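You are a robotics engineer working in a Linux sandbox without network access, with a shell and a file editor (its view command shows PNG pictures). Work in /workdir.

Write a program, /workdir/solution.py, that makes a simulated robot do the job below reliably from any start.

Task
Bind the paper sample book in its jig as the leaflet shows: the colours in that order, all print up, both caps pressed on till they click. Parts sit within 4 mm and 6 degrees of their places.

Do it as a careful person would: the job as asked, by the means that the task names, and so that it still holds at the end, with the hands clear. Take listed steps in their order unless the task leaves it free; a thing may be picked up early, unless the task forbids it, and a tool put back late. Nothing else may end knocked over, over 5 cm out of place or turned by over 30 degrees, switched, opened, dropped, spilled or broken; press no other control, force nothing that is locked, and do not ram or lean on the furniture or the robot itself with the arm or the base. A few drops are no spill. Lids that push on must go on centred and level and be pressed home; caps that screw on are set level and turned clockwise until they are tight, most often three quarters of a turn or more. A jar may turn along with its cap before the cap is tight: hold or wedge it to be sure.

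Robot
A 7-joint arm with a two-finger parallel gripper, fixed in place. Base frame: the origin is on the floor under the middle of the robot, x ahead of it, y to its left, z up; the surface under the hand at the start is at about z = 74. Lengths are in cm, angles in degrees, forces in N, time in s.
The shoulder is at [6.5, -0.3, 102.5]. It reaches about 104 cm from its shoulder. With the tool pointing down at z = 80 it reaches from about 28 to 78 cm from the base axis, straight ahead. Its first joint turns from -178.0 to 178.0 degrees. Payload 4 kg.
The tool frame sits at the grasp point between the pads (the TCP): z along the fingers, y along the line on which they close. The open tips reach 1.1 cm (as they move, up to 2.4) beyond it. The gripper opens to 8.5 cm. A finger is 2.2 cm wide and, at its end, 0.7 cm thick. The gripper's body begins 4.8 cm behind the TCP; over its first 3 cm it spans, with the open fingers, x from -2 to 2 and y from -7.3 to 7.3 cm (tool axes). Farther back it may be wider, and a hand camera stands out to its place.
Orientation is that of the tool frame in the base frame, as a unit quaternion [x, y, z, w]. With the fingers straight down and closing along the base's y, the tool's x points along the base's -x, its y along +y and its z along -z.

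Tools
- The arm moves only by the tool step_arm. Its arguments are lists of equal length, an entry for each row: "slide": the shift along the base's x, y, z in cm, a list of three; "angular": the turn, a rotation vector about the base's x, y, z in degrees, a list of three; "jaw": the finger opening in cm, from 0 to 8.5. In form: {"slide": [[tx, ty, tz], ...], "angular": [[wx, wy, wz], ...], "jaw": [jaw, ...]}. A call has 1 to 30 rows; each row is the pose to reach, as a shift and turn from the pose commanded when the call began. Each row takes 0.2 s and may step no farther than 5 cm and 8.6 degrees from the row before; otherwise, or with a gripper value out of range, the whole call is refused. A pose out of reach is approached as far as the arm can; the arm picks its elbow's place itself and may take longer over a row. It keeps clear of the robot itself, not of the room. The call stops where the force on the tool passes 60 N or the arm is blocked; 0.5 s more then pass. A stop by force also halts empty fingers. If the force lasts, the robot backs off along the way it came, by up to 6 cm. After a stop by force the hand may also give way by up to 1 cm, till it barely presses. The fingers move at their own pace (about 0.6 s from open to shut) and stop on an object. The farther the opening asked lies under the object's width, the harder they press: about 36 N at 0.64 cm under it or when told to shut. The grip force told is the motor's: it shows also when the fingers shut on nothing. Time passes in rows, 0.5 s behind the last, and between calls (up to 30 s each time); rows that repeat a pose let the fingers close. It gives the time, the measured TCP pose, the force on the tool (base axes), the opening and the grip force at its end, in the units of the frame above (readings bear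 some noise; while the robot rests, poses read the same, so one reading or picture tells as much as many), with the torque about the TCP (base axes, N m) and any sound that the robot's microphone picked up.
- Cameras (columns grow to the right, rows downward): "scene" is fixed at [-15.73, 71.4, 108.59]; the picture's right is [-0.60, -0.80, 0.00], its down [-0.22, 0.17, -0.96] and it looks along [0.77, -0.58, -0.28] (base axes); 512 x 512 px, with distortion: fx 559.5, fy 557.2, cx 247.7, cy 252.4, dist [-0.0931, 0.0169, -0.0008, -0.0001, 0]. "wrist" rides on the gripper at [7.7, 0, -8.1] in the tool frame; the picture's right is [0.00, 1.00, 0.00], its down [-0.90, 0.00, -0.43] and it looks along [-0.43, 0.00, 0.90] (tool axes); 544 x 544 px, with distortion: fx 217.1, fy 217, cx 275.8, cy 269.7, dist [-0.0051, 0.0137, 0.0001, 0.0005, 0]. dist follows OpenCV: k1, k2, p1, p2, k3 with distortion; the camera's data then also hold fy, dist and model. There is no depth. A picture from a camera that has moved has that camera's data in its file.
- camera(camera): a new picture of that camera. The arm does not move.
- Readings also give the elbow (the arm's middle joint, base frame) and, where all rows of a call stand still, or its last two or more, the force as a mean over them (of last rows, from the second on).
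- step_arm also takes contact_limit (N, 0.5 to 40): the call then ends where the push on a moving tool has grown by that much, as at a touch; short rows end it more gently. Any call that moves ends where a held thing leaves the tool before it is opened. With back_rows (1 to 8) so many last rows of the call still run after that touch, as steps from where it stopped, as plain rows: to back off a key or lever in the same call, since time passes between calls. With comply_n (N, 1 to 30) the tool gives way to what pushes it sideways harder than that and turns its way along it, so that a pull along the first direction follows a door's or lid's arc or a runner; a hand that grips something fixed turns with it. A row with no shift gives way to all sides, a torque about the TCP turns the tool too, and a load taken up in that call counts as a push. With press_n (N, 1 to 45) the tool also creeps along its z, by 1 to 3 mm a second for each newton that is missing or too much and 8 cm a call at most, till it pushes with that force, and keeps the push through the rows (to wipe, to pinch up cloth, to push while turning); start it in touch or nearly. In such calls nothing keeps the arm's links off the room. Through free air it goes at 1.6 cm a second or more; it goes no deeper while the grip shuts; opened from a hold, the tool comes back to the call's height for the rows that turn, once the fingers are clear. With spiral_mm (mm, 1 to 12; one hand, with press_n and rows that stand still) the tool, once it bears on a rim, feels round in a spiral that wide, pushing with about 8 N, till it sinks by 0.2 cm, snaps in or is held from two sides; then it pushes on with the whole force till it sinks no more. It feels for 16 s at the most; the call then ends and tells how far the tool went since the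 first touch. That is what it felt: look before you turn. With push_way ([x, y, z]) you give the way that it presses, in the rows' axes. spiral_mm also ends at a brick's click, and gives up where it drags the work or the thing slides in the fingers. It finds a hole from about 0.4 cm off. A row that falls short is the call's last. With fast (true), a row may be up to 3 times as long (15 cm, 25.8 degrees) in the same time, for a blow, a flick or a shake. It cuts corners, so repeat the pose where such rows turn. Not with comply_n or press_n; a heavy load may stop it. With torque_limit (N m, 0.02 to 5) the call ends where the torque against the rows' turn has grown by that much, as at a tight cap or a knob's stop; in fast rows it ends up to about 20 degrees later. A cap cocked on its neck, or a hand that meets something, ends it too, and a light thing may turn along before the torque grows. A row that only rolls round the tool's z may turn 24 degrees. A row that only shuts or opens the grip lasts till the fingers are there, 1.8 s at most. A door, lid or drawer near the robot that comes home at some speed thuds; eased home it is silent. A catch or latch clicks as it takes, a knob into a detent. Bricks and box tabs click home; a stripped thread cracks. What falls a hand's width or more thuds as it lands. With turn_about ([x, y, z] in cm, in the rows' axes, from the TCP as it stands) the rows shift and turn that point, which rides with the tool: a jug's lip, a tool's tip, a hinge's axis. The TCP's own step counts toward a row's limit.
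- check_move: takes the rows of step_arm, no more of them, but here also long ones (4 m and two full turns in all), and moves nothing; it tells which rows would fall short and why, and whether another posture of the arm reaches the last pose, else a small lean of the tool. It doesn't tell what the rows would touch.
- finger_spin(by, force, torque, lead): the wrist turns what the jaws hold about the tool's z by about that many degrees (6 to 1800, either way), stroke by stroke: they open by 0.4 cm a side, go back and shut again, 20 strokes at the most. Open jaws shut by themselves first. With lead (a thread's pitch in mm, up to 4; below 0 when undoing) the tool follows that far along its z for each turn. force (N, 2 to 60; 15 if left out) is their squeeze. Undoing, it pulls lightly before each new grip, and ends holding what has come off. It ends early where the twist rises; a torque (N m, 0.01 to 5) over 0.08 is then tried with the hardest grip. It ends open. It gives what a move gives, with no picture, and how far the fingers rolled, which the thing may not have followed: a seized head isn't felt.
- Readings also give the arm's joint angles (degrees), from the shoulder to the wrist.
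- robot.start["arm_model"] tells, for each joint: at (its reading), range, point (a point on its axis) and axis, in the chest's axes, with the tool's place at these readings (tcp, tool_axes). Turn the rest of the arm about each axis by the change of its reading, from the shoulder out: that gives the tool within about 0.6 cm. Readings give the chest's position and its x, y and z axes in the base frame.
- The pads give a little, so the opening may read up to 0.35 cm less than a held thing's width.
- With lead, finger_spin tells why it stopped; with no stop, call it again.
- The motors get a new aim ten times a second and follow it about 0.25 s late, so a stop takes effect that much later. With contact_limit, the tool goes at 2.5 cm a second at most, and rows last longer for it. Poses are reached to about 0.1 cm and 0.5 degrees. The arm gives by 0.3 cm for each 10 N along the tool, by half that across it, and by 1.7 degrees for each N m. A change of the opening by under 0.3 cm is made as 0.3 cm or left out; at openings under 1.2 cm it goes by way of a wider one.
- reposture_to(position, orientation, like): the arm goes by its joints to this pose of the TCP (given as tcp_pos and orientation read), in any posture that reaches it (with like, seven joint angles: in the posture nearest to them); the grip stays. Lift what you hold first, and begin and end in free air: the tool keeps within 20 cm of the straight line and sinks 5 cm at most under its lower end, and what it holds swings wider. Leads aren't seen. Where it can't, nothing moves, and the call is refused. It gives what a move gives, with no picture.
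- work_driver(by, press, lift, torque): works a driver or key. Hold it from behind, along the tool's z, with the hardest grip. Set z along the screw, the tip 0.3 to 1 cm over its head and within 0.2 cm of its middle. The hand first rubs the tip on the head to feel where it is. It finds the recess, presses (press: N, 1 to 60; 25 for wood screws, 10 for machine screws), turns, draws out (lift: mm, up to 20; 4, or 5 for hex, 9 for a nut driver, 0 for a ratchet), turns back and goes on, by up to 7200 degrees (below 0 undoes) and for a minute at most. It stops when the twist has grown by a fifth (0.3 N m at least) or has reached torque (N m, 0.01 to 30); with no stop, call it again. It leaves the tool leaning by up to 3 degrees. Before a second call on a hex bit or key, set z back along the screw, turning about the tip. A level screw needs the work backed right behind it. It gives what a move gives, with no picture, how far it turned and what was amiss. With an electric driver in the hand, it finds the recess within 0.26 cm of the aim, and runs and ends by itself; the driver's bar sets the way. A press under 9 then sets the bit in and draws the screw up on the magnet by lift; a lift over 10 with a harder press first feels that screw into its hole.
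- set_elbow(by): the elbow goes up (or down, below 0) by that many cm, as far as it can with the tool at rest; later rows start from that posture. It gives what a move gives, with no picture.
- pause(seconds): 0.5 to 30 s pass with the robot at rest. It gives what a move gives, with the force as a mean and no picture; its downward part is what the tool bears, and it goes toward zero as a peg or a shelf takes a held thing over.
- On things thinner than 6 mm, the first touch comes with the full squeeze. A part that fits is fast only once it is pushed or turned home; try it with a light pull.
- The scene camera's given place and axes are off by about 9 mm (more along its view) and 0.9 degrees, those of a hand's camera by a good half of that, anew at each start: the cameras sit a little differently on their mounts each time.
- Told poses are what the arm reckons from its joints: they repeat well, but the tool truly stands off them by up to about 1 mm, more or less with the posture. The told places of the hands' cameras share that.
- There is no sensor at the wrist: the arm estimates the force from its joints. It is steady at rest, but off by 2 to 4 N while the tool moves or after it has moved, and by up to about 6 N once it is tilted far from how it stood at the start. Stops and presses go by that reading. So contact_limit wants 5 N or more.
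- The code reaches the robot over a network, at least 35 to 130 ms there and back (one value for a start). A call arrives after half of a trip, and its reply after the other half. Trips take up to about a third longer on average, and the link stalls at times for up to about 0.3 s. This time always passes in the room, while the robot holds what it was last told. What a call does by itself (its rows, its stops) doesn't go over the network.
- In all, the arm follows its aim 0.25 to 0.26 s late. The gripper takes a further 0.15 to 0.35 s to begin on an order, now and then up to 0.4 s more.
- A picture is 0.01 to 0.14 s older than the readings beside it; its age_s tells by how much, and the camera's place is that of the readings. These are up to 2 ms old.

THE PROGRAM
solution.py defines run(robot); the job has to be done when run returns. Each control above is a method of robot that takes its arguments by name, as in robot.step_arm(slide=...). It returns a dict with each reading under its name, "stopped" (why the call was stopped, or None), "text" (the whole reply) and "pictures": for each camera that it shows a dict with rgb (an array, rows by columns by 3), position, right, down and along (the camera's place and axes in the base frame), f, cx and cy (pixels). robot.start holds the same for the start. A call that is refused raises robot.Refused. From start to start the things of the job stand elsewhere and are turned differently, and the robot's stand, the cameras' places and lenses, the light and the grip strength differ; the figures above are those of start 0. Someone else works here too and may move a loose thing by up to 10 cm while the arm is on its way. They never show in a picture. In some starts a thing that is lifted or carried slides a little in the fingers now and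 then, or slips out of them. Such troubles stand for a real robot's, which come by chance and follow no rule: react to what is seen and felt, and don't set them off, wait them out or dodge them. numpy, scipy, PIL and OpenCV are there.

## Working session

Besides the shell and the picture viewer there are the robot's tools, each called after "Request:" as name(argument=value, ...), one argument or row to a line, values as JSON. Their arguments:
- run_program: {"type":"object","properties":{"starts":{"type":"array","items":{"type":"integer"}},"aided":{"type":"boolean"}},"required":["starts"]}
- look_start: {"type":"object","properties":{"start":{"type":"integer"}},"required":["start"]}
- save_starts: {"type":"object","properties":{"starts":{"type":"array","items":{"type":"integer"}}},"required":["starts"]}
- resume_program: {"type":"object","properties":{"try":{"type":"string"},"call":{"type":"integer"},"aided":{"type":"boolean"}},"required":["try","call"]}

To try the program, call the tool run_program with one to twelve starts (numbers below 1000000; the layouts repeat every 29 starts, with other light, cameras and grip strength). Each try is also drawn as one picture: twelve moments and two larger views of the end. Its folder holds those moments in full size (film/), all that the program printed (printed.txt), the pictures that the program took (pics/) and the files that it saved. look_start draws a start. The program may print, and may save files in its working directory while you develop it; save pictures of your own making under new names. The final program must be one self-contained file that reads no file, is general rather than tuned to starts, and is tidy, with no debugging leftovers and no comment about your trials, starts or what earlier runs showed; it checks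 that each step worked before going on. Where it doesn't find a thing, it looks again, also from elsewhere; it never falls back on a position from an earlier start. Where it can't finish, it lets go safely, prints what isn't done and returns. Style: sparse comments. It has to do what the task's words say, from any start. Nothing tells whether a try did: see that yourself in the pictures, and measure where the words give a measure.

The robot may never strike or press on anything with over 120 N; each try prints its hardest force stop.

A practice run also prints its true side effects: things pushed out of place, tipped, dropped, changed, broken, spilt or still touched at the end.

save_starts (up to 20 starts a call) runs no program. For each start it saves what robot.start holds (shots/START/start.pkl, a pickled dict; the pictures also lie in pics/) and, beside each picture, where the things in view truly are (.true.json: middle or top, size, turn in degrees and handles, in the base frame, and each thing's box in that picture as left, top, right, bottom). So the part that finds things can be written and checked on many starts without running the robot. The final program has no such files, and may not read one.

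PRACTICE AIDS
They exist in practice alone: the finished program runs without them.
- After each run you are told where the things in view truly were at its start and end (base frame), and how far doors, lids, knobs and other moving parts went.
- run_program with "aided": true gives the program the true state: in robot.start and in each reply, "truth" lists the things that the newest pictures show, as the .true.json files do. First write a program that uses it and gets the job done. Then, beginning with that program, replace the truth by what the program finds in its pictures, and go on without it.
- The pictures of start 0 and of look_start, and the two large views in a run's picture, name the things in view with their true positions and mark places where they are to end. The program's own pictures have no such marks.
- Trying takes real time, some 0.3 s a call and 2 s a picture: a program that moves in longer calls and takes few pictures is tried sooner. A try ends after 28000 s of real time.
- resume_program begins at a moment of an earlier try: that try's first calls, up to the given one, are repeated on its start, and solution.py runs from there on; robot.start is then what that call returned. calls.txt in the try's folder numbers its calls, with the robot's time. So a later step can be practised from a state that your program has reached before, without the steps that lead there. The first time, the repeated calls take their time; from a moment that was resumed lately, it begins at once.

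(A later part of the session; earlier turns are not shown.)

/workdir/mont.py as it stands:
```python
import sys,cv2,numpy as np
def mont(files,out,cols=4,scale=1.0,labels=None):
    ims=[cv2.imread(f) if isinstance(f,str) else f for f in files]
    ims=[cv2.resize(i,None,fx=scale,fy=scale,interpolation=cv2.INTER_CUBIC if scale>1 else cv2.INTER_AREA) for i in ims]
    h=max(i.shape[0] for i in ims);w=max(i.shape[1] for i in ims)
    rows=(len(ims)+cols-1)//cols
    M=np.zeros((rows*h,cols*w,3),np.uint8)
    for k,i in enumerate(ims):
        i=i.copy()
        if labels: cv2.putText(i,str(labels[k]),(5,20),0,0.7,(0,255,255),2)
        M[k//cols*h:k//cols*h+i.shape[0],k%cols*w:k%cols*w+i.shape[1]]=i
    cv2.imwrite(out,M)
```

```bash
cd /workdir; ls -R runs/004_start3 | head -80; head -c 5000 runs/004_start3/printed.txt; cat runs/004_start3/calls.txt | cut -c1-200
```

```text
runs/004_start3:
calls.txt
film
film.png
pics
printed.txt
snap_1.pkl
snap_2.pkl
snap_3.pkl
snap_4.pkl
snap_5.pkl
snap_6.pkl
snap_7.pkl
snap_8.pkl
solution.py

runs/004_start3/film:
00_0s.png
01_0s.png
02_6s.png
03_6s.png
04_6s.png
05_6s.png
06_12s.png
07_12s.png
08_12s.png
09_12s.png
10_16s.png
11_16s.png

runs/004_start3/pics:
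000_scene.json
000_scene.png
000_wrist.json
000_wrist.png
002_wrist.json
002_wrist.png
004_wrist.json
004_wrist.png
007_wrist.json
007_wrist.png
009_wrist.json
009_wrist.png
011_wrist.json
011_wrist.png
014_wrist.json
014_wrist.png
016_wrist.json
016_wrist.png
018_wrist.json
018_wrist.png
[{'name': 'binding jig', 'centre': [58.2, 32.5, 76.3], 'size': [18.0, 9.0, 2.2], 'yaw': 40.0, 'tilt': 0, 'foot_top_z': [75.2, 77.4]}, {'name': 'grey punched board', 'centre': [37.5, 32.6, 76.0], 'size': [13.5, 5.6, 0.3], 'yaw': -45.0, 'tilt': 0, 'foot_top_z': [75.9, 76.2]}, {'name': 'purple sample pad', 'centre': [81.7, 1.8, 76.2], 'size': [13.5, 5.6, 0.7], 'yaw': -45.0, 'tilt': 0, 'foot_top_z': [75.9, 76.6]}, {'name': 'blue sample pad', 'centre': [39.7, 57.3, 76.2], 'size': [13.5, 5.6, 0.7], 'yaw': -45.0, 'tilt': 0, 'foot_top_z': [75.9, 76.6]}, {'name': 'green sample pad', 'centre': [77.1, 19.9, 76.2], 'size': [13.5, 5.6, 0.7], 'yaw': -45.0, 'tilt': 0, 'foot_top_z': [75.9, 76.6]}, {'name': 'yellow sample pad', 'centre': [26.2, 43.9, 76.2], 'size': [13.5, 5.6, 0.7], 'yaw': -45.0, 'tilt': 0, 'foot_top_z': [75.9, 76.6]}, {'name': 'orange sample pad', 'centre': [70.4, 13.2, 76.2], 'size': [13.5, 5.6, 0.7], 'yaw': -45.0, 'tilt': 0, 'foot_top_z': [75.9, 76.6]}, {'name': 'red sample pad', 'centre': [44.3, 39.3, 76.2], 'size': [13.5, 5.6, 0.7], 'yaw': -45.0, 'tilt': 0, 'foot_top_z': [75.9, 76.6]}, {'name': 'pink sample pad', 'centre': [88.5, 8.6, 76.2], 'size': [13.5, 5.6, 0.7], 'yaw': -45.0, 'tilt': 0, 'foot_top_z': [75.9, 76.6]}, {'name': 'white sample pad', 'centre': [33.0, 50.6, 76.2], 'size': [13.5, 5.6, 0.7], 'yaw': -45.0, 'tilt': 0, 'foot_top_z': [75.9, 76.6]}, {'name': 'black title board', 'centre': [51.0, 46.0, 76.0], 'size': [13.5, 5.6, 0.3], 'yaw': -45.0, 'tilt': 0, 'foot_top_z': [75.9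, 76.2]}, {'name': 'brass binding post', 'centre': [62.3, 7.1, 79.0], 'size': [1.6, 1.6, 7.6], 'yaw': -45.0, 'tilt': 0, 'foot_top_z': [75.2, 82.8]}, {'name': 'brass binding post', 'centre': [66.5, 2.9, 79.0], 'size': [1.6, 1.6, 7.6], 'yaw': -45.0, 'tilt': 0, 'foot_top_z': [75.2, 82.8]}, {'name': 'brass post cap', 'centre': [74.7, 29.8, 75.8], 'size': [1.6, 1.6, 1.2], 'yaw': 155.0, 'tilt': 0, 'foot_top_z': [75.2, 76.4]}, {'name': 'brass post cap', 'centre': [54.1, 14.8, 75.8], 'size': [1.6, 1.6, 1.2], 'yaw': -93.0, 'tilt': 0, 'foot_top_z': [75.2, 76.4]}, {'name': 'sample book board', 'centre': [57.3, 26.2, 74.9], 'size': [84.0, 32.0, 1.9], 'yaw': -45.0, 'tilt': 0, 'foot_top_z': [74.0, 75.9]}]
dict_keys(['stopped', 'text', 't', 'tcp_pos', 'orientation', 'contact_force', 'moment', 'gripper_width', 'grip_force', 'joint angles', 'elbow', "joints allow a turn about the tool's z of", 'chest position', 'chest axes', 'truth', 'pictures']) t: 2.8
tcp_pos: [50.35, 19.12, 105.05]
orientation: [-0.382, 0.924, -0.001, 0.0]
contact_force: [-1.6, 0.2, -0.4]
moment: [-0.03, -0.13, -0.05]
gripper_width: 8.53
grip_force: 0.1
joint angles: [-9.9, 37.1, -64.1, 73.4, 33.0, 88.6, 175.2]
elbow: [30.41, -5.19, 136.42]
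joints allow a turn about the tool's z of: [360.0, -20.0]
chest position: [-0.01, -0.02, 102.48]
chest axes: [[1.0, -0.0001, 0.0], [0.0001, 1.0, 0.0], [0.0, 0.0, 1.0]] dict_keys([])
dict_keys(['stopped', 'text', 'taken', 'truth', 'pictures']) taken
t: 4.5
tcp_pos: [60.86, 29.81, 103.0]
orientation: [-0.375, 0.911, 0.066, 0.161]
contact_force: [-0.6, 0.0, -0.9]
moment: [-0.06, 0.02, 0.09]
gripper_width: 8.53
grip_force: 0.1
joint angles: [-4.7, 45.2, -65.6, 69.6, 43.6, 68.7, 170.2]
elbow: [35.2, -3.31, 132.61]
joints allow a turn about the tool's z of: [360.0, -10.0]
chest position: [-0.01, -0.02, 102.48]
chest axes: [[1.0, 0.0, 0.0], [0.0, 1.0, 0.0], [0.0, 0.0, 1.0]]
t: 5.9
tcp_pos: [67.94, 36.87, 99.95]
orientation: [-0.375, 0.911, 0.065, 0.16]
contact_force: [-1.1, 1.0, 0.6]
moment: [-0.03, -0.1, -0.1]
gripper_width: 8.53
grip_force: 0.2
joint angles: [10.4, 56.4, -59.5, 46.4, 47.7, 74.4, 175.5]
elbow: [40.32, 5.39, 126.2]
joints allow a turn about the tool's z of: [360.0, 0.0]
chest position: [-0.01, -0.02, 102.48]
chest axes: [[1.0, 0.0001, 0.0], [-0.0001, 1.0, 0.0], [0.0, 0.0, 1.0]]
t: 7.4
tcp_pos: [65.84, 45.99, 98.03]
orientation: [-0.375, 0.91, 0.066, 0.162]
contact_force: [-0.9, -0.4, 1.4]
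moment: [-0.06, -0.03, 0.05]
gripper_width: 8.53
grip_force: 0.1
joint angles: [22.5, 61.0, -57.8, 37.3, 51.2, 76.1, 171.1]
elbow: [40.1, 13.19, 123.4]
joints allow a turn about the tool's z of: [360.0, 0.0]
chest position: [-0.01, -0.02, 102.48]
chest axes: [[1.0, 0.0001, 0.0], [-0.0001, 1.0, 0.0], [0.0, 0.0, 1.0]]
t: 9.8
tcp_pos: [70.87, 40.94, 97.96]
orientation: [-0.377, 0.91, 0.066, 0.161]
contact_force: [-1.7, 1.7, 0.5]
moment: [-0.31, -0.12, -0.17]
gripper_width: 8.53
grip_force: 0.1
joint angles: [18.1, 73.0, -102.1, 30.0, 93.3, 90.7, 175.7]
elbow: [44.5, 11.21, 115.42]
out of reach, approached as far as the arm can: row 3 (row 3: joint 7 at its end (1 is at the shoulder); short by 2.4 cm and 0.0 degrees)
joints allow a turn about the tool's z of: [350.0, 0.0]
chest position: [-0.01, -0.02, 102.48]
chest axes: [[1.0, 0.0, 0.0], [0.0, 1.0, 0.0], [0.0, 0.0, 1.0]]
t: 11.9
tcp_pos: [51.08, 32.41, 99.98]
orientation: [-0.38, 0.925, -0.002, 0.003]
contact_force: [-0.4, 0.4, 1.0]
moment: [-0.15, 0.02, 0.14]
gripper_width: 8.53
grip_force:1 2.8 s step_arm
2 2.9 s camera
3 4.5 s step_arm
4 4.5 s camera
5 5.9 s step_arm
6 5.9 s camera
7 7.4 s step_arm
8 7.5 s camera
9 9.8 s step_arm
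10 9.9 s camera
11 11.9 s step_arm
12 11.9 s camera
13 13.7 s step_arm
14 13.8 s camera
15 15.5 s step_arm
16 15.5 s camera
```

```bash
cd /workdir; python3 -c "
from mont import *
import glob
F=sorted(glob.glob('runs/004_start3/pics/*wrist.png'))[1:]
mont(F,'v/a.png',4,0.9,list(range(1,9)))
mont([F[2]],'v/b.png',1,2.5)
"
```

```text
(no output)
```

View /workdir/v/a.png

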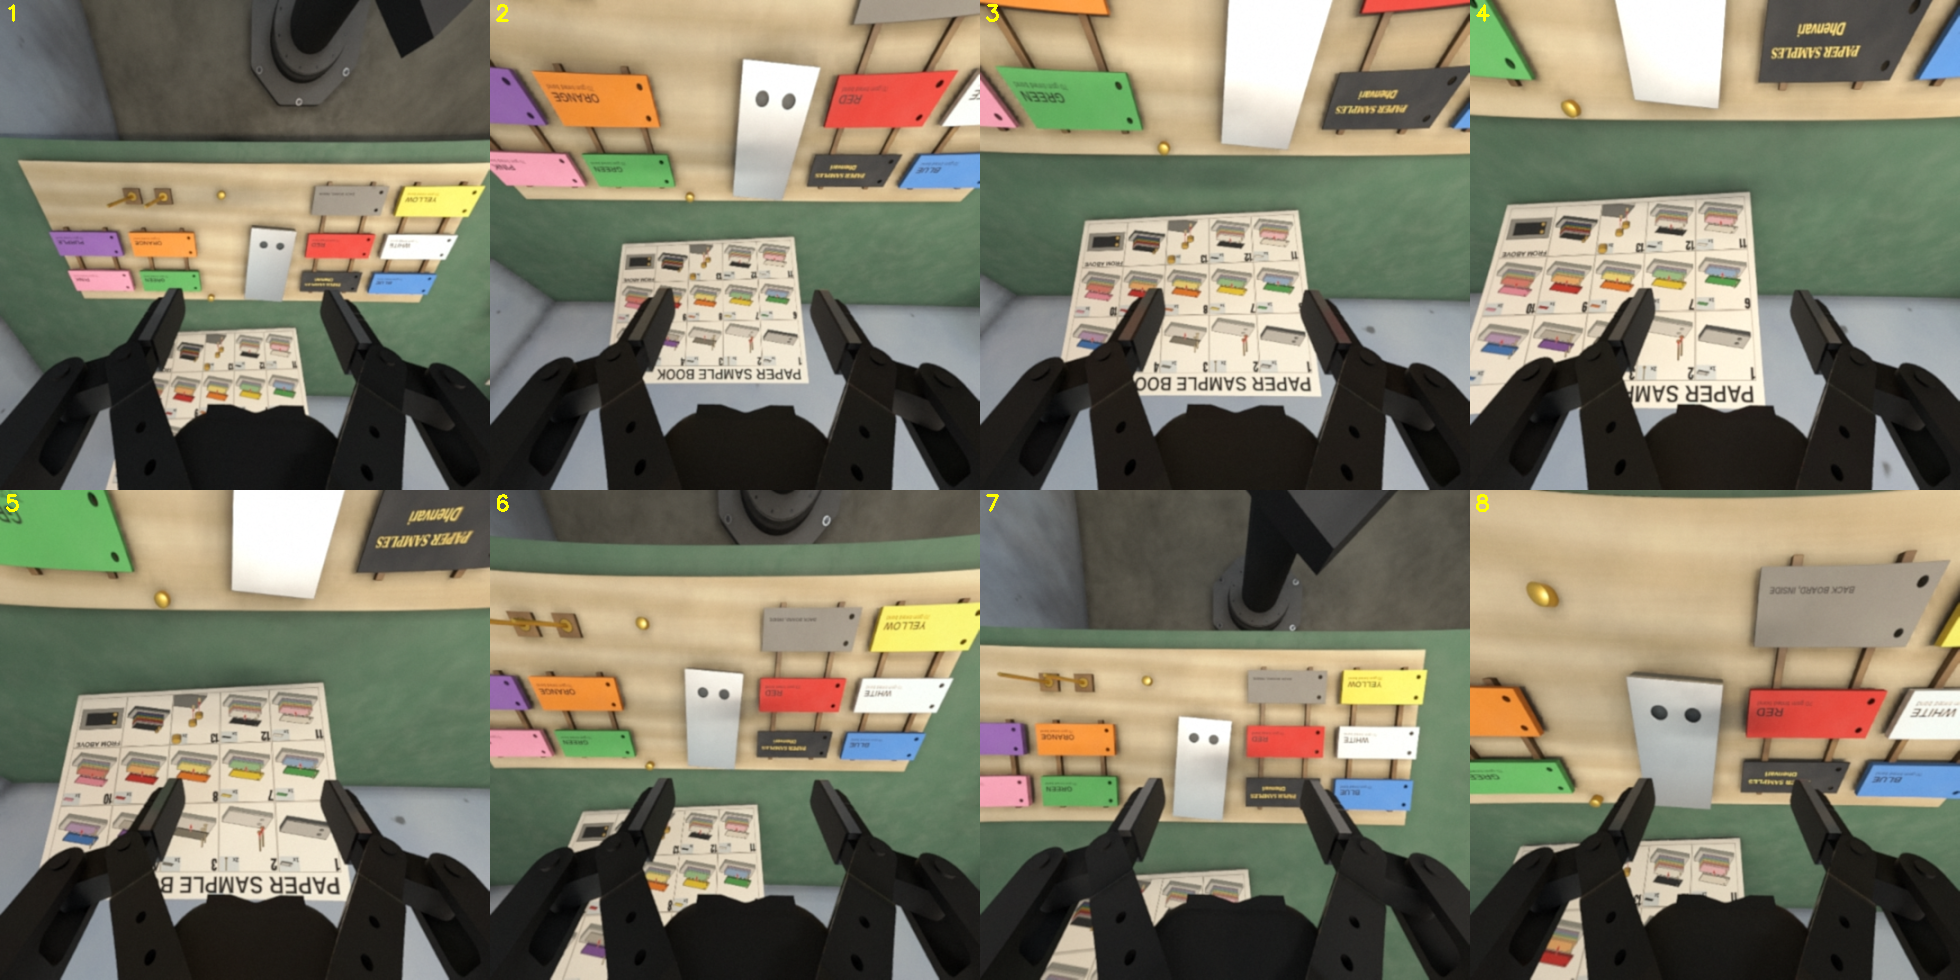

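View /workdir/v/b.png

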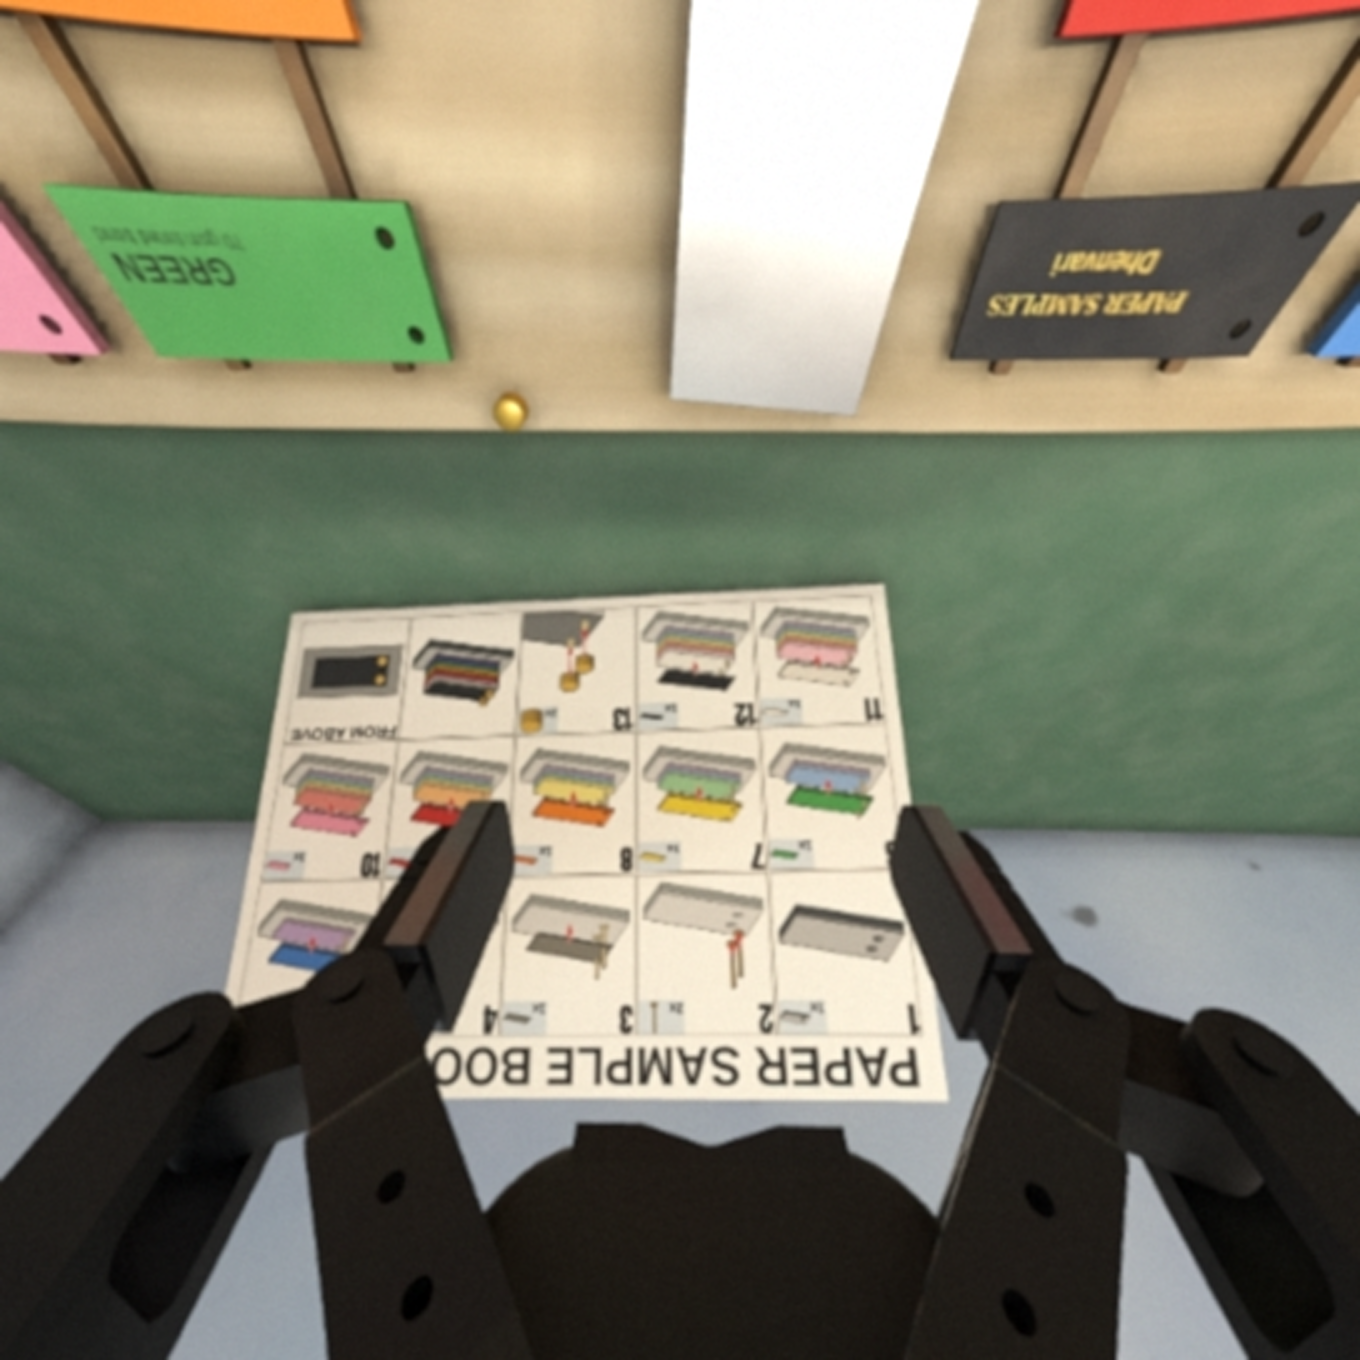

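```bash
cd /workdir; python3 -c "
import pickle,os
for s in sorted(int(d) for d in os.listdir('shots')):
    st=pickle.load(open(f'shots/{s}/start.pkl','rb'))
    w=st['pictures']['wrist'];c=st['pictures']['scene']
    import numpy as np
    from scipy.spatial.transform import Rotation as R
    r=R.from_quat(st['orientation'])
    print(s,w['model'],w['rgb'].shape,w['f'],w['fy'],w['cx'],w['cy'],w['dist'],np.round(r.inv().apply(w['position']-np.array(st['tcp_pos'])),2),np.round(r.inv().apply(w['along']),3),np.round(r.inv().apply(w['right']),3),'|',c['model'],c['f'], st['arm_model']['point'][0], st['chest position'])
"
python3 -c "
from mont import *
S=list(range(12,29))
mont([f'shots/{s}/pics/000_scene.png' for s in S],'v/a.png',5,0.78,S)
"
```

```text
0 radial (544, 544, 3) 217.1 217.0 275.8 269.7 [-0.0051  0.0137  0.0001  0.0005  0.    ] [ 7.66 -0.06 -8.12] [-0.431 -0.001  0.902] [-0.002  1.     0.001] | radial 559.5 [6.0, 0.0, -12.84] [-0.0, 0.01, 102.48]
1 radial (544, 544, 3) 217.1 217.0 275.8 269.7 [-0.0051  0.0137  0.0001  0.0005  0.    ] [ 7.62 -0.06 -8.16] [-0.431 -0.     0.902] [-0.  1. -0.] | radial 574.2 [6.0, 0.0, -12.84] [-0.0, -0.01, 102.49]
2 radial (544, 544, 3) 217.1 217.0 275.8 269.7 [-0.0051  0.0137  0.0001  0.0005  0.    ] [ 7.73 -0.05 -8.11] [-0.431 -0.001  0.902] [0.    1.    0.001] | radial 559.4 [6.0, 0.0, -12.84] [0.01, -0.01, 102.49]
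3 radial (544, 544, 3) 217.1 217.0 275.8 269.7 [-0.0051  0.0137  0.0001  0.0005  0.    ] [ 7.76 -0.   -8.18] [-0.43  -0.002  0.903] [-0.     1.     0.002] | radial 498.3 [6.0, 0.0, -12.84] [-0.01, -0.02, 102.48]
4 radial (544, 544, 3) 217.1 217.0 275.8 269.7 [-0.0051  0.0137  0.0001  0.0005  0.    ] [ 7.61  0.02 -8.17] [-0.43  -0.002  0.903] [-0.002  1.     0.001] | radial 492.9 [6.0, 0.0, -12.84] [0.01, 0.02, 102.47]
5 radial (544, 544, 3) 217.1 217.0 275.8 269.7 [-0.0051  0.0137  0.0001  0.0005  0.    ] [ 7.63 -0.01 -8.14] [-0.43  -0.001  0.903] [-0.002  1.    -0.   ] | radial 536.5 [6.0, 0.0, -12.84] [-0.02, 0.01, 102.47]
6 radial (544, 544, 3) 217.1 217.0 275.8 269.7 [-0.0051  0.0137  0.0001  0.0005  0.    ] [ 7.71 -0.07 -8.16] [-0.43   0.001  0.903] [ 0.001  1.    -0.001] | radial 634.6 [6.0, 0.0, -12.84] [-0.01, 0.0, 102.49]
7 radial (544, 544, 3) 217.1 217.0 275.8 269.7 [-0.0051  0.0137  0.0001  0.0005  0.    ] [ 7.68  0.12 -8.12] [-0.432 -0.002  0.902] [-0.001  1.     0.002] | radial 508.0 [6.0, 0.0, -12.84] [0.01, 0.01, 102.49]
8 radial (544, 544, 3) 217.1 217.0 275.8 269.7 [-0.0051  0.0137  0.0001  0.0005  0.    ] [ 7.7   0.07 -8.12] [-0.431 -0.002  0.902] [0.001 1.    0.002] | radial 533.8 [6.0, 0.0, -12.84] [-0.01, -0.0, 102.49]
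9 radial (544, 544, 3) 217.1 217.0 275.8 269.7 [-0.0051  0.0137  0.0001  0.0005  0.    ] [ 7.63 -0.08 -8.16] [-0.431  0.     0.902] [-0.002  1.    -0.001] | radial 493.8 [6.0, 0.0, -12.84] [-0.02, -0.01, 102.47]
10 radial (544, 544, 3) 217.1 217.0 275.8 269.7 [-0.0051  0.0137  0.0001  0.0005  0.    ] [ 7.62 -0.04 -8.15] [-0.43   0.     0.903] [0.002 1.    0.001] | radial 466.7 [6.0, 0.0, -12.84] [0.01, -0.01, 102.47]
11 radial (544, 544, 3) 217.1 217.0 275.8 269.7 [-0.0051  0.0137  0.0001  0.0005  0.    ] [ 7.7   0.1  -8.15] [-0.431  0.003  0.903] [ 0.001  1.    -0.003] | radial 476.0 [6.0, 0.0, -12.84] [0.0, -0.01, 102.47]
12 radial (544, 544, 3) 217.1 217.0 275.8 269.7 [-0.0051  0.0137  0.0001  0.0005  0.    ] [ 7.62 -0.07 -8.14] [-0.43  -0.     0.903] [0.    1.    0.001] | radial 532.4 [6.0, 0.0, -12.84] [-0.02, -0.01, 102.49]
13 radial (544, 544, 3) 217.1 217.0 275.8 269.7 [-0.0051  0.0137  0.0001  0.0005  0.    ] [ 7.77  0.04 -8.15] [-0.432  0.001  0.902] [-0.001  1.    -0.002] | radial 527.6 [6.0, 0.0, -12.84] [0.01, -0.0, 102.48]
14 radial (544, 544, 3) 217.1 217.0 275.8 269.7 [-0.0051  0.0137  0.0001  0.0005  0.    ] [ 7.77  0.06 -8.15] [-0.431  0.     0.902] [-0.     1.    -0.001] | radial 634.6 [6.0, 0.0, -12.84] [0.02, -0.0, 102.48]
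15 radial (544, 544, 3) 217.1 217.0 275.8 269.7 [-0.0051  0.0137  0.0001  0.0005  0.    ] [ 7.62  0.05 -8.16] [-0.429  0.     0.903] [0.002 1.    0.   ] | radial 518.6 [6.0, 0.0, -12.84] [-0.01, -0.02, 102.48]
16 radial (544, 544, 3) 217.1 217.0 275.8 269.7 [-0.0051  0.0137  0.0001  0.0005  0.    ] [ 7.65 -0.09 -8.14] [-0.429  0.001  0.903] [ 0.     1.    -0.001] | radial 456.5 [6.0, 0.0, -12.84] [0.01, 0.02, 102.47]
17 radial (544, 544, 3) 217.1 217.0 275.8 269.7 [-0.0051  0.0137  0.0001  0.0005  0.    ] [ 7.75  0.05 -8.17] [-0.43  -0.     0.903] [0.001 1.    0.001] | radial 502.0 [6.0, 0.0, -12.84] [0.03, -0.0, 102.49]
18 radial (544, 544, 3) 217.1 217.0 275.8 269.7 [-0.0051  0.0137  0.0001  0.0005  0.    ] [ 7.7   0.09 -8.15] [-0.432  0.     0.902] [-0.  1. -0.] | radial 518.9 [6.0, 0.0, -12.84] [0.0, -0.0, 102.47]
19 radial (544, 544, 3) 217.1 217.0 275.8 269.7 [-0.0051  0.0137  0.0001  0.0005  0.    ] [ 7.72  0.06 -8.15] [-0.429 -0.     0.903] [-0.002  1.    -0.   ] | radial 450.1 [6.0, 0.0, -12.84] [-0.0, 0.01, 102.47]
20 radial (544, 544, 3) 217.1 217.0 275.8 269.7 [-0.0051  0.0137  0.0001  0.0005  0.    ] [ 7.77  0.   -8.15] [-0.431 -0.001  0.902] [-0.001  1.     0.001] | radial 487.7 [6.0, 0.0, -12.84] [-0.01, -0.0, 102.48]
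21 radial (544, 544, 3) 217.1 217.0 275.8 269.7 [-0.0051  0.0137  0.0001  0.0005  0.    ] [ 7.71  0.09 -8.17] [-0.43  -0.     0.903] [-0.001  1.     0.   ] | radial 534.0 [6.0, 0.0, -12.84] [-0.01, -0.02, 102.48]
22 radial (544, 544, 3) 217.1 217.0 275.8 269.7 [-0.0051  0.0137  0.0001  0.0005  0.    ] [ 7.75 -0.02 -8.16] [-0.43  -0.     0.903] [-0.001  1.    -0.   ] | radial 533.6 [6.0, 0.0, -12.84] [-0.0, 0.0, 102.49]
23 radial (544, 544, 3) 217.1 217.0 275.8 269.7 [-0.0051  0.0137  0.0001  0.0005  0.    ] [ 7.58 -0.06 -8.19] [-0.431 -0.     0.902] [0. 1. 0.] | radial 505.1 [6.0, 0.0, -12.84] [0.01, -0.01, 102.47]
24 radial (544, 544, 3) 217.1 217.0 275.8 269.7 [-0.0051  0.0137  0.0001  0.0005  0.    ] [ 7.57  0.01 -8.17] [-0.431 -0.001  0.902] [-0.001  1.     0.001] | radial 534.2 [6.0, 0.0, -12.84] [0.01, -0.0, 102.48]
25 radial (544, 544, 3) 217.1 217.0 275.8 269.7 [-0.0051  0.0137  0.0001  0.0005  0.    ] [ 7.65  0.06 -8.13] [-0.429  0.001  0.903] [ 0.     1.    -0.001] | radial 509.5 [6.0, 0.0, -12.84] [0.0, 0.0, 102.48]
26 radial (544, 544, 3) 217.1 217.0 275.8 269.7 [-0.0051  0.0137  0.0001  0.0005  0.    ] [ 7.66  0.09 -8.14] [-0.431  0.001  0.902] [ 0.001  1.    -0.001] | radial 634.6 [6.0, 0.0, -12.84] [0.0, 0.02, 102.46]
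27 radial (544, 544, 3) 217.1 217.0 275.8 269.7 [-0.0051  0.0137  0.0001  0.0005  0.    ] [ 7.65  0.08 -8.16] [-0.429 -0.001  0.903] [-0.     1.     0.001] | radial 470.2 [6.0, 0.0, -12.84] [0.0, -0.02, 102.48]
28 radial (544, 544, 3) 217.1 217.0 275.8 269.7 [-0.0051  0.0137  0.0001  0.0005  0.    ] [ 7.76  0.05 -8.12] [-0.431  0.002  0.902] [ 0.001  1.    -0.001] | radial 557.8 [6.0, 0.0, -12.84] [0.02, 0.0, 102.48]
29 radial (544, 544, 3) 217.1 217.0 275.8 269.7 [-0.0051  0.0137  0.0001  0.0005  0.    ] [ 7.73 -0.06 -8.14] [-0.43  -0.002  0.903] [-0.     1.     0.002] | radial 521.6 [6.0, 0.0, -12.84] [-0.01, 0.0, 102.47]
30 radial (544, 544, 3) 217.1 217.0 275.8 269.7 [-0.0051  0.0137  0.0001  0.0005  0.    ] [ 7.77  0.03 -8.15] [-0.431 -0.002  0.902] [-0.002  1.     0.001] | radial 532.1 [6.0, 0.0, -12.84] [0.01, -0.01, 102.47]
31 radial (544, 544, 3) 217.1 217.0 275.8 269.7 [-0.0051  0.0137  0.0001  0.0005  0.    ] [ 7.77 -0.01 -8.15] [-0.431  0.     0.902] [0. 1. 0.] | radial 634.6 [6.0, 0.0, -12.84] [0.02, -0.01, 102.49]
58 radial (544, 544, 3) 217.1 217.0 275.8 269.7 [-0.0051  0.0137  0.0001  0.0005  0.    ] [ 7.67  0.12 -8.13] [-0.43  -0.001  0.903] [-0.     1.     0.001] | radial 489.8 [6.0, 0.0, -12.84] [-0.0, 0.0, 102.49]
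```

View /workdir/v/a.png

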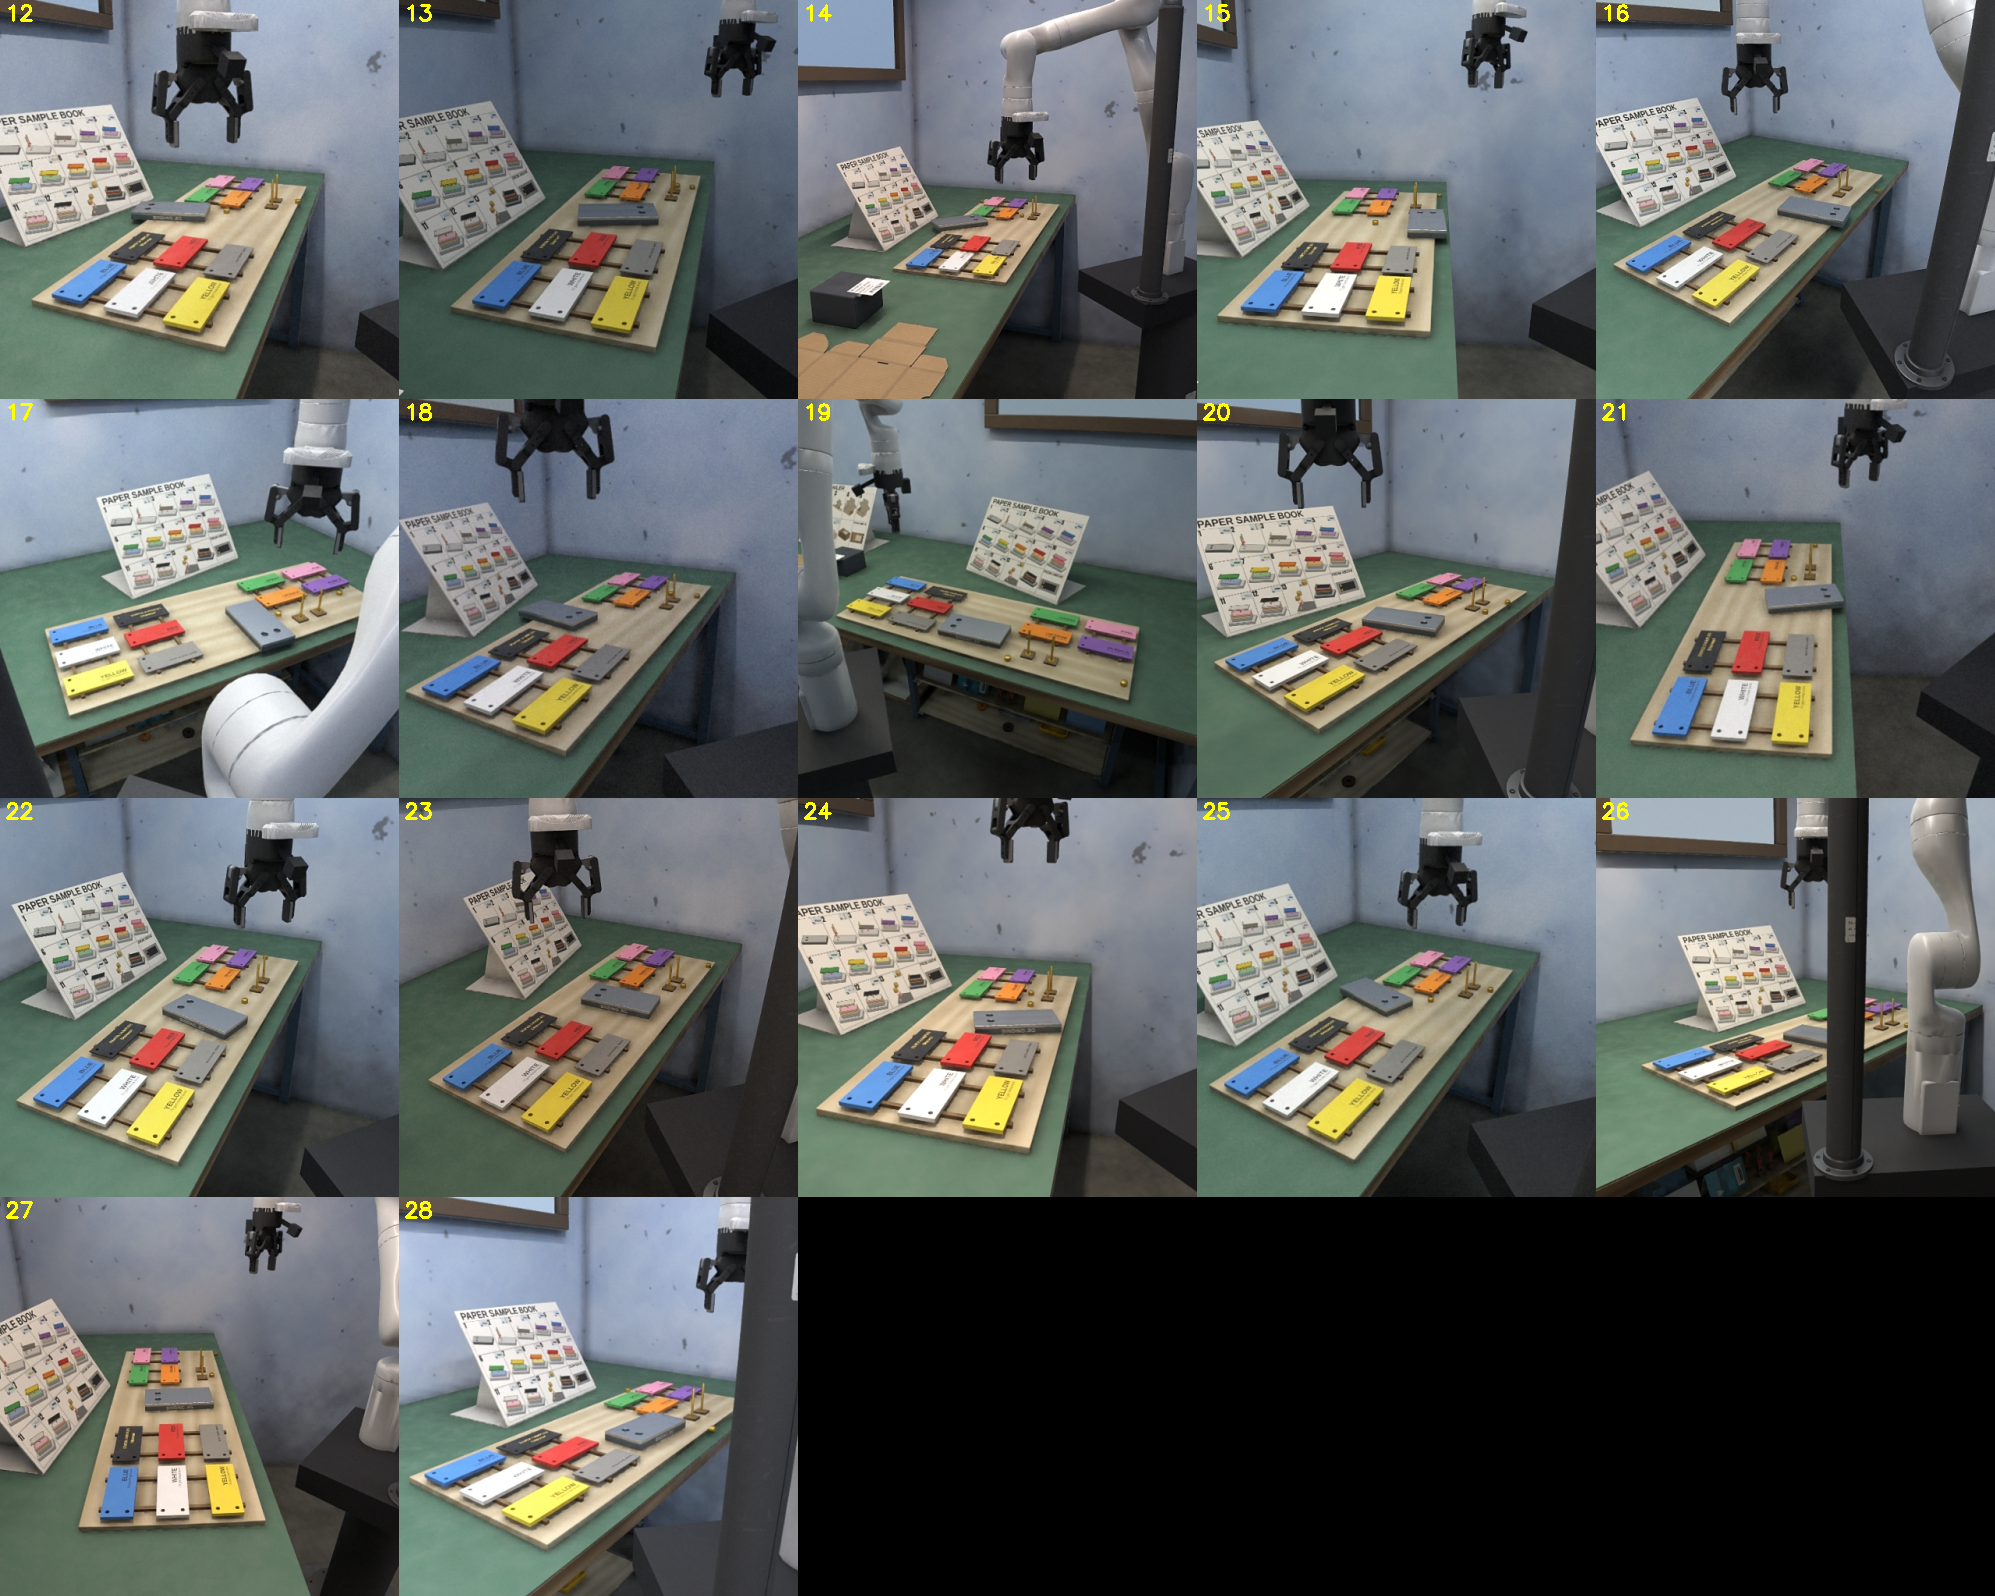

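```bash
cd /workdir; cat > kin.py <<'E'
class Kinematics:
    def __init__(self, start):
        m = start['arm_model']
        self.at = np.array(m['at'], float)
        self.lo, self.hi = np.array(m['range'], float).T
        self.point = np.array(m['point'], float) + start['chest position']
        self.axis = np.array(m['axis'], float)
        self.axis /= np.linalg.norm(self.axis, axis=1)[:, None]
        self.tcp = np.array(m['tcp'], float) + start['chest position']
        self.axes = Rot.from_matrix(np.array(m['tool_axes'], float).T).as_matrix()

    def forward(self, q):
        R, t, pts, axs = np.eye(3), np.zeros(3), [], []
        for a, p, d in zip(self.axis, self.point, np.radians(q - self.at)):
            pts.append(R @ p + t); axs.append(R @ a)
            Q = cv2.Rodrigues(a * d)[0]
            t = t + R @ (p - Q @ p); R = R @ Q
        return R @ self.tcp + t, R @ self.axes, np.array(pts), np.array(axs)
E
python3 - <<'E'
import numpy as np,cv2,pickle,glob
from scipy.spatial.transform import Rotation as Rot
exec(open('/workdir/kin.py').read())
st=pickle.load(open('/workdir/shots/3/start.pkl','rb'))
K=Kinematics(st)
for q in ([0,0,0,0,0,0,0],[0,30,0,60,0,90,0],[-9.9, 37.1, -64.1, 73.4, 33.0, 88.6, 175.2],[18.1, 73.0, -102.1, 30.0, 93.3, 90.7, 175.7]):
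    p,R,pts,ax=K.forward(np.array(q,float)); print(np.round(p,2),np.round(Rot.from_matrix(R).as_quat(),3)); print(np.round(np.c_[pts,ax],2))
for f in sorted(glob.glob('/workdir/runs/004_start3/snap_*.pkl')):
    r=pickle.load(open(f,'rb')); w=r['pictures']['wrist']; print(w['position'],w['along'],w['right'],w['age_s'],r['taken'])
E
```

```text
[5.9800e+00 1.1000e-01 2.0694e+02] [-0. -0.  1. -0.]
[[ 5.9900e+00 -2.0000e-02  8.9640e+01  0.0000e+00  0.0000e+00  1.0000e+00]
 [ 5.9900e+00 -5.6000e-01  1.0248e+02 -0.0000e+00  1.0000e+00  0.0000e+00]
 [ 5.9900e+00 -1.1900e+00  1.2351e+02  0.0000e+00  0.0000e+00 -1.0000e+00]
 [ 5.9900e+00 -5.6000e-01  1.4455e+02 -0.0000e+00  1.0000e+00  0.0000e+00]
 [ 5.9800e+00  8.0000e-02  1.6540e+02  0.0000e+00  0.0000e+00 -1.0000e+00]
 [ 5.9900e+00  1.0000e-01  1.7599e+02 -0.0000e+00  1.0000e+00  0.0000e+00]
 [ 5.9800e+00  1.2000e-01  1.9273e+02  0.0000e+00  0.0000e+00 -1.0000e+00]]
[ 58.46   0.12 107.97] [ 1. -0.  0. -0.]
[[ 5.9900e+00 -2.0000e-02  8.9640e+01  0.0000e+00  0.0000e+00  1.0000e+00]
 [ 5.9900e+00 -5.6000e-01  1.0248e+02 -0.0000e+00  1.0000e+00  0.0000e+00]
 [ 1.6510e+01 -1.1900e+00  1.2070e+02 -5.0000e-01  0.0000e+00 -8.7000e-01]
 [ 2.7020e+01 -5.6000e-01  1.3892e+02 -0.0000e+00  1.0000e+00  0.0000e+00]
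 [ 4.7870e+01  9.0000e-02  1.3892e+02 -1.0000e+00 -0.0000e+00 -0.0000e+00]
 [ 5.8460e+01  1.0000e-01  1.3892e+02  0.0000e+00  1.0000e+00  0.0000e+00]
 [ 5.8460e+01  1.2000e-01  1.2218e+02 -0.0000e+00 -0.0000e+00  1.0000e+00]]
[ 50.34  19.1  105.01] [-0.382  0.924 -0.001  0.   ]
[[ 5.9900e+00 -2.0000e-02  8.9640e+01  0.0000e+00  0.0000e+00  1.0000e+00]
 [ 5.9000e+00 -5.5000e-01  1.0248e+02  1.7000e-01  9.9000e-01  0.0000e+00]
 [ 1.8290e+01 -3.3600e+00  1.1926e+02 -5.9000e-01  1.0000e-01 -8.0000e-01]
 [ 3.0390e+01 -5.1900e+00  1.3638e+02 -6.3000e-01  5.5000e-01  5.4000e-01]
 [ 4.3470e+01  1.1050e+01  1.3622e+02 -6.5000e-01 -7.6000e-01  2.0000e-02]
 [ 5.0310e+01  1.9130e+01  1.3596e+02 -7.6000e-01  6.5000e-01 -0.0000e+00]
 [ 5.0320e+01  1.9120e+01  1.1922e+02 -0.0000e+00  0.0000e+00  1.0000e+00]]
[70.89 40.91 98.01] [-0.377  0.91   0.066  0.161]
[[ 5.9900e+00 -2.0000e-02  8.9640e+01  0.0000e+00  0.0000e+00  1.0000e+00]
 [ 6.1600e+00 -5.3000e-01  1.0248e+02 -3.1000e-01  9.5000e-01  0.0000e+00]
 [ 2.5470e+01  5.1200e+00  1.0863e+02 -9.1000e-01 -3.0000e-01 -2.9000e-01]
 [ 4.4470e+01  1.1180e+01  1.1537e+02 -2.1000e-01 -2.9000e-01  9.4000e-01]
 [ 5.6970e+01  2.5850e+01  1.2334e+02 -6.1000e-01 -7.1000e-01 -3.5000e-01]
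 [ 6.3380e+01  3.3400e+01  1.2708e+02 -7.5000e-01  6.6000e-01 -3.0000e-02]
 [ 6.7440e+01  3.7470e+01  1.1136e+02 -2.4000e-01 -2.4000e-01  9.4000e-01]]
[ 44.78  13.72 113.2 ] [ 0.3064  0.3013 -0.9029] [-0.7056  0.7086 -0.0029] 0.027 
[ 53.67  22.75 108.02] [ 0.5066  0.5017 -0.7012] [-0.7048  0.7094 -0.0015] 0.044 
[ 60.78  29.8  104.97] [ 0.5069  0.5015 -0.7011] [-0.7047  0.7095 -0.002 ] 0.028 
[ 58.64  38.93 103.04] [ 0.5073  0.5019 -0.7005] [-0.7047  0.7096 -0.0019] 0.028 
[ 63.7   33.84 103.02] [ 0.5047  0.5039 -0.701 ] [-0.7071  0.7071 -0.0009] 0.047 
[ 45.43  27.   108.12] [ 0.3118  0.2994 -0.9018] [-0.7029  0.7112 -0.007 ] 0.03 
[ 47.67  29.22 110.25] [ 0.0775  0.0745 -0.9942] [-0.7063  0.7079 -0.0019] 0.02 
[44.96 26.48 95.33] [ 0.3663  0.3653 -0.8558] [-0.7048  0.7094  0.0012] 0.034 
```

```bash
cd /workdir; cat >> kin.py <<'E'

    def _solve(self, p, R, q):
        free = [0, 1, 3, 4, 5, 6]
        for _ in range(40):
            tcp, A, pts, axs = self.forward(q)
            err = np.r_[p - tcp, 30 * cv2.Rodrigues(R @ A.T)[0].ravel()]
            if np.abs(err).max() < 0.01:
                return (q + 180) % 360 - 180
            J = np.c_[np.cross(axs, tcp - pts), 30 * axs].T[:, free]
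            step = np.degrees(np.linalg.solve(J.T @ J + 0.5 * np.eye(6), J.T @ err))
            q[free] += step * min(1, 25 / np.abs(step).max())
        return None

    def posture(self, p, R):
        """An elbow-up posture for the pose, clear of the joints' ends, or None."""
        wrist = p - 31 * R[:, 2] - self.point[0]
        azimuth = np.degrees(np.arctan2(wrist[1], wrist[0]))
        roll = np.degrees(np.arctan2(-R[0, 1], R[1, 1])) - azimuth + 180
        for swing in (0, 20, -20, 40, -40, 60, -60, 80, -80):
            q = self._solve(p, R, np.array([azimuth + swing / 2, 35, swing, 75, 0, 70, roll], float))
            if q is None and swing == 0:
                return None
            if q is not None and q[3] > 18 and np.all((q > self.lo + 12) & (q < self.hi - 12)):
                return q
        return None
E
cat > base.py <<'E'
import numpy as np, cv2, pickle, time
from scipy.spatial.transform import Rotation as Rot
E
cat kin.py >> base.py; cat >> base.py <<'E'

def tool(yaw, tilt=0.0):
    """Fingers down, camera side (tool x) towards yaw+180; tilt>0 raises the camera."""
    return (Rot.from_euler('z', yaw, degrees=True) * Rot.from_euler('y', 180 + tilt, degrees=True)).as_matrix()

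class Arm:
    def __init__(s, robot):
        s.r = robot; s.last = robot.start; s.K = Kinematics(robot.start)
        s.sync(); s.jaw = 8.5
        s.n = 0
    def sync(s):
        s.p = np.array(s.last['tcp_pos'], float); s.R = Rot.from_quat(s.last['orientation']).as_matrix()
    def go(s, p=None, R=None, jaw=None, step=4.0, hold=1, **kw):
        p = s.p if p is None else np.array(p, float); R = s.R if R is None else R
        jaw = s.jaw if jaw is None else jaw
        d = p - s.p; w = Rot.from_matrix(R @ s.R.T).as_rotvec(degrees=True)
        n = max(1, int(np.ceil(max(np.linalg.norm(d) / step, np.linalg.norm(w) / 8.0))))
        if n + hold > 30:
            s.go(s.p + d / 2, Rot.from_rotvec(w / 2, degrees=True).as_matrix() @ s.R, jaw, step, 0, **kw)
            if s.last['stopped']: return s.last
            return s.go(p, R, jaw, step, hold, **kw)
        fr = [(i + 1) / n for i in range(n)] + [1.0] * hold
        s.last = s.r.step_arm(slide=[(d * f).tolist() for f in fr], angular=[(w * f).tolist() for f in fr], jaw=[jaw] * len(fr), **kw)
        s.p, s.R, s.jaw = p, R, jaw
        s.log('go')
        if s.last['stopped'] or 'out of reach' in s.last['text']:
            s.sync()
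        return s.last
    def log(s, w):
        L = s.last
        e = np.array(L['tcp_pos']) - s.p
        a = (Rot.from_quat(L['orientation']) * Rot.from_matrix(s.R).inv()).as_rotvec(degrees=True)
        extra = [l for l in L['text'].split('\n') if not l.startswith(('t:', 'tcp', 'orient', 'contact_f', 'moment', 'gripper_w', 'grip_f', 'joint', 'elbow', 'chest'))]
        print(w, L['t'], L['tcp_pos'], 'err', e.round(2), a.round(2), 'F', L['contact_force'], 'M', L['moment'], 'w', L['gripper_width'], L['grip_force'], 'q', L['joint angles'], L['stopped'], extra)
    def jump(s, p, R):
        p = np.array(p, float)
        q = s.K.posture(p, R)
        print('like', None if q is None else q.round(1))
        s.last = s.r.reposture_to(position=p.tolist(), orientation=Rot.from_matrix(R).as_quat().tolist(), like=q.tolist())
        s.p, s.R = p, R
        s.log('jump')
    def snap(s, cam='wrist', name=None):
        r = s.r.camera(camera=cam)
        s.n += 1
        r['last'] = {k: v for k, v in s.last.items() if k != 'pictures'}
        pickle.dump(r, open(f'snap_{s.n:03d}.pkl', 'wb'))
        print('snap', s.n)
        return r
E
cat base.py > solution.py; cat >> solution.py <<'E'

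def run(robot):
    a = Arm(robot)
    T = {t['name']: np.array(t['centre']) for t in robot.start['truth']}
    posts = [np.array(t['centre']) for t in robot.start['truth'] if 'binding post' in t['name']]
    def at(p, z): return np.r_[p[:2], z]
    red = T['red sample pad']
    a.jump(at(red, 100), tool(-45)); a.snap()
    a.go(at(red, 88)); a.snap()
    a.go(at(red, 81)); a.snap()
    a.go(jaw=5.6, hold=3); a.snap()
    a.go(jaw=0, hold=3); a.snap()
    a.go(at(red, 92), jaw=8.5)
    sock = T['binding jig'] - 5.7 * np.array([np.cos(.698), np.sin(.698), 0])
    a.jump(at(sock, 92), tool(-140)); a.snap()
    a.go(at(sock, 81)); a.snap()
    a.go(at(sock - [3.06, 2.57, 0], 80.5)); a.snap()
    a.go(at(sock - [5.9, 4.9, 0], 80.5)); a.snap()
    a.go(at(sock, 92))
    a.jump(at(posts[0], 95), tool(-135)); a.snap()
    a.go(at(posts[0], 86)); a.snap()
    a.go(at(posts[0] + [-3,-3,0], 82)); a.snap()
    a.go(at(posts[0] + [-6,-6,0], 80)); a.snap()
    a.go(at(posts[0] + [-6,-6,0], 90))
    cap = np.array([54.1, 14.8, 75.8])
    a.go(at(cap, 90)); a.snap()
    a.go(at(cap, 78)); a.snap(); a.snap('scene')
    for w in (8.5, 7, 5.6, 4, 2.5, 1.6, 0):
        a.go(at(cap + [-6, 6, 0], 79), jaw=w, hold=3)
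        a.go(at(cap + [-6, 6, 0], 75.5), step=0.25, contact_limit=6)
        a.last = robot.pause(seconds=0.5); a.log('pause')
        a.go(at(cap + [-6, 6, 0], 79))
E
```

```text
(no output)
```

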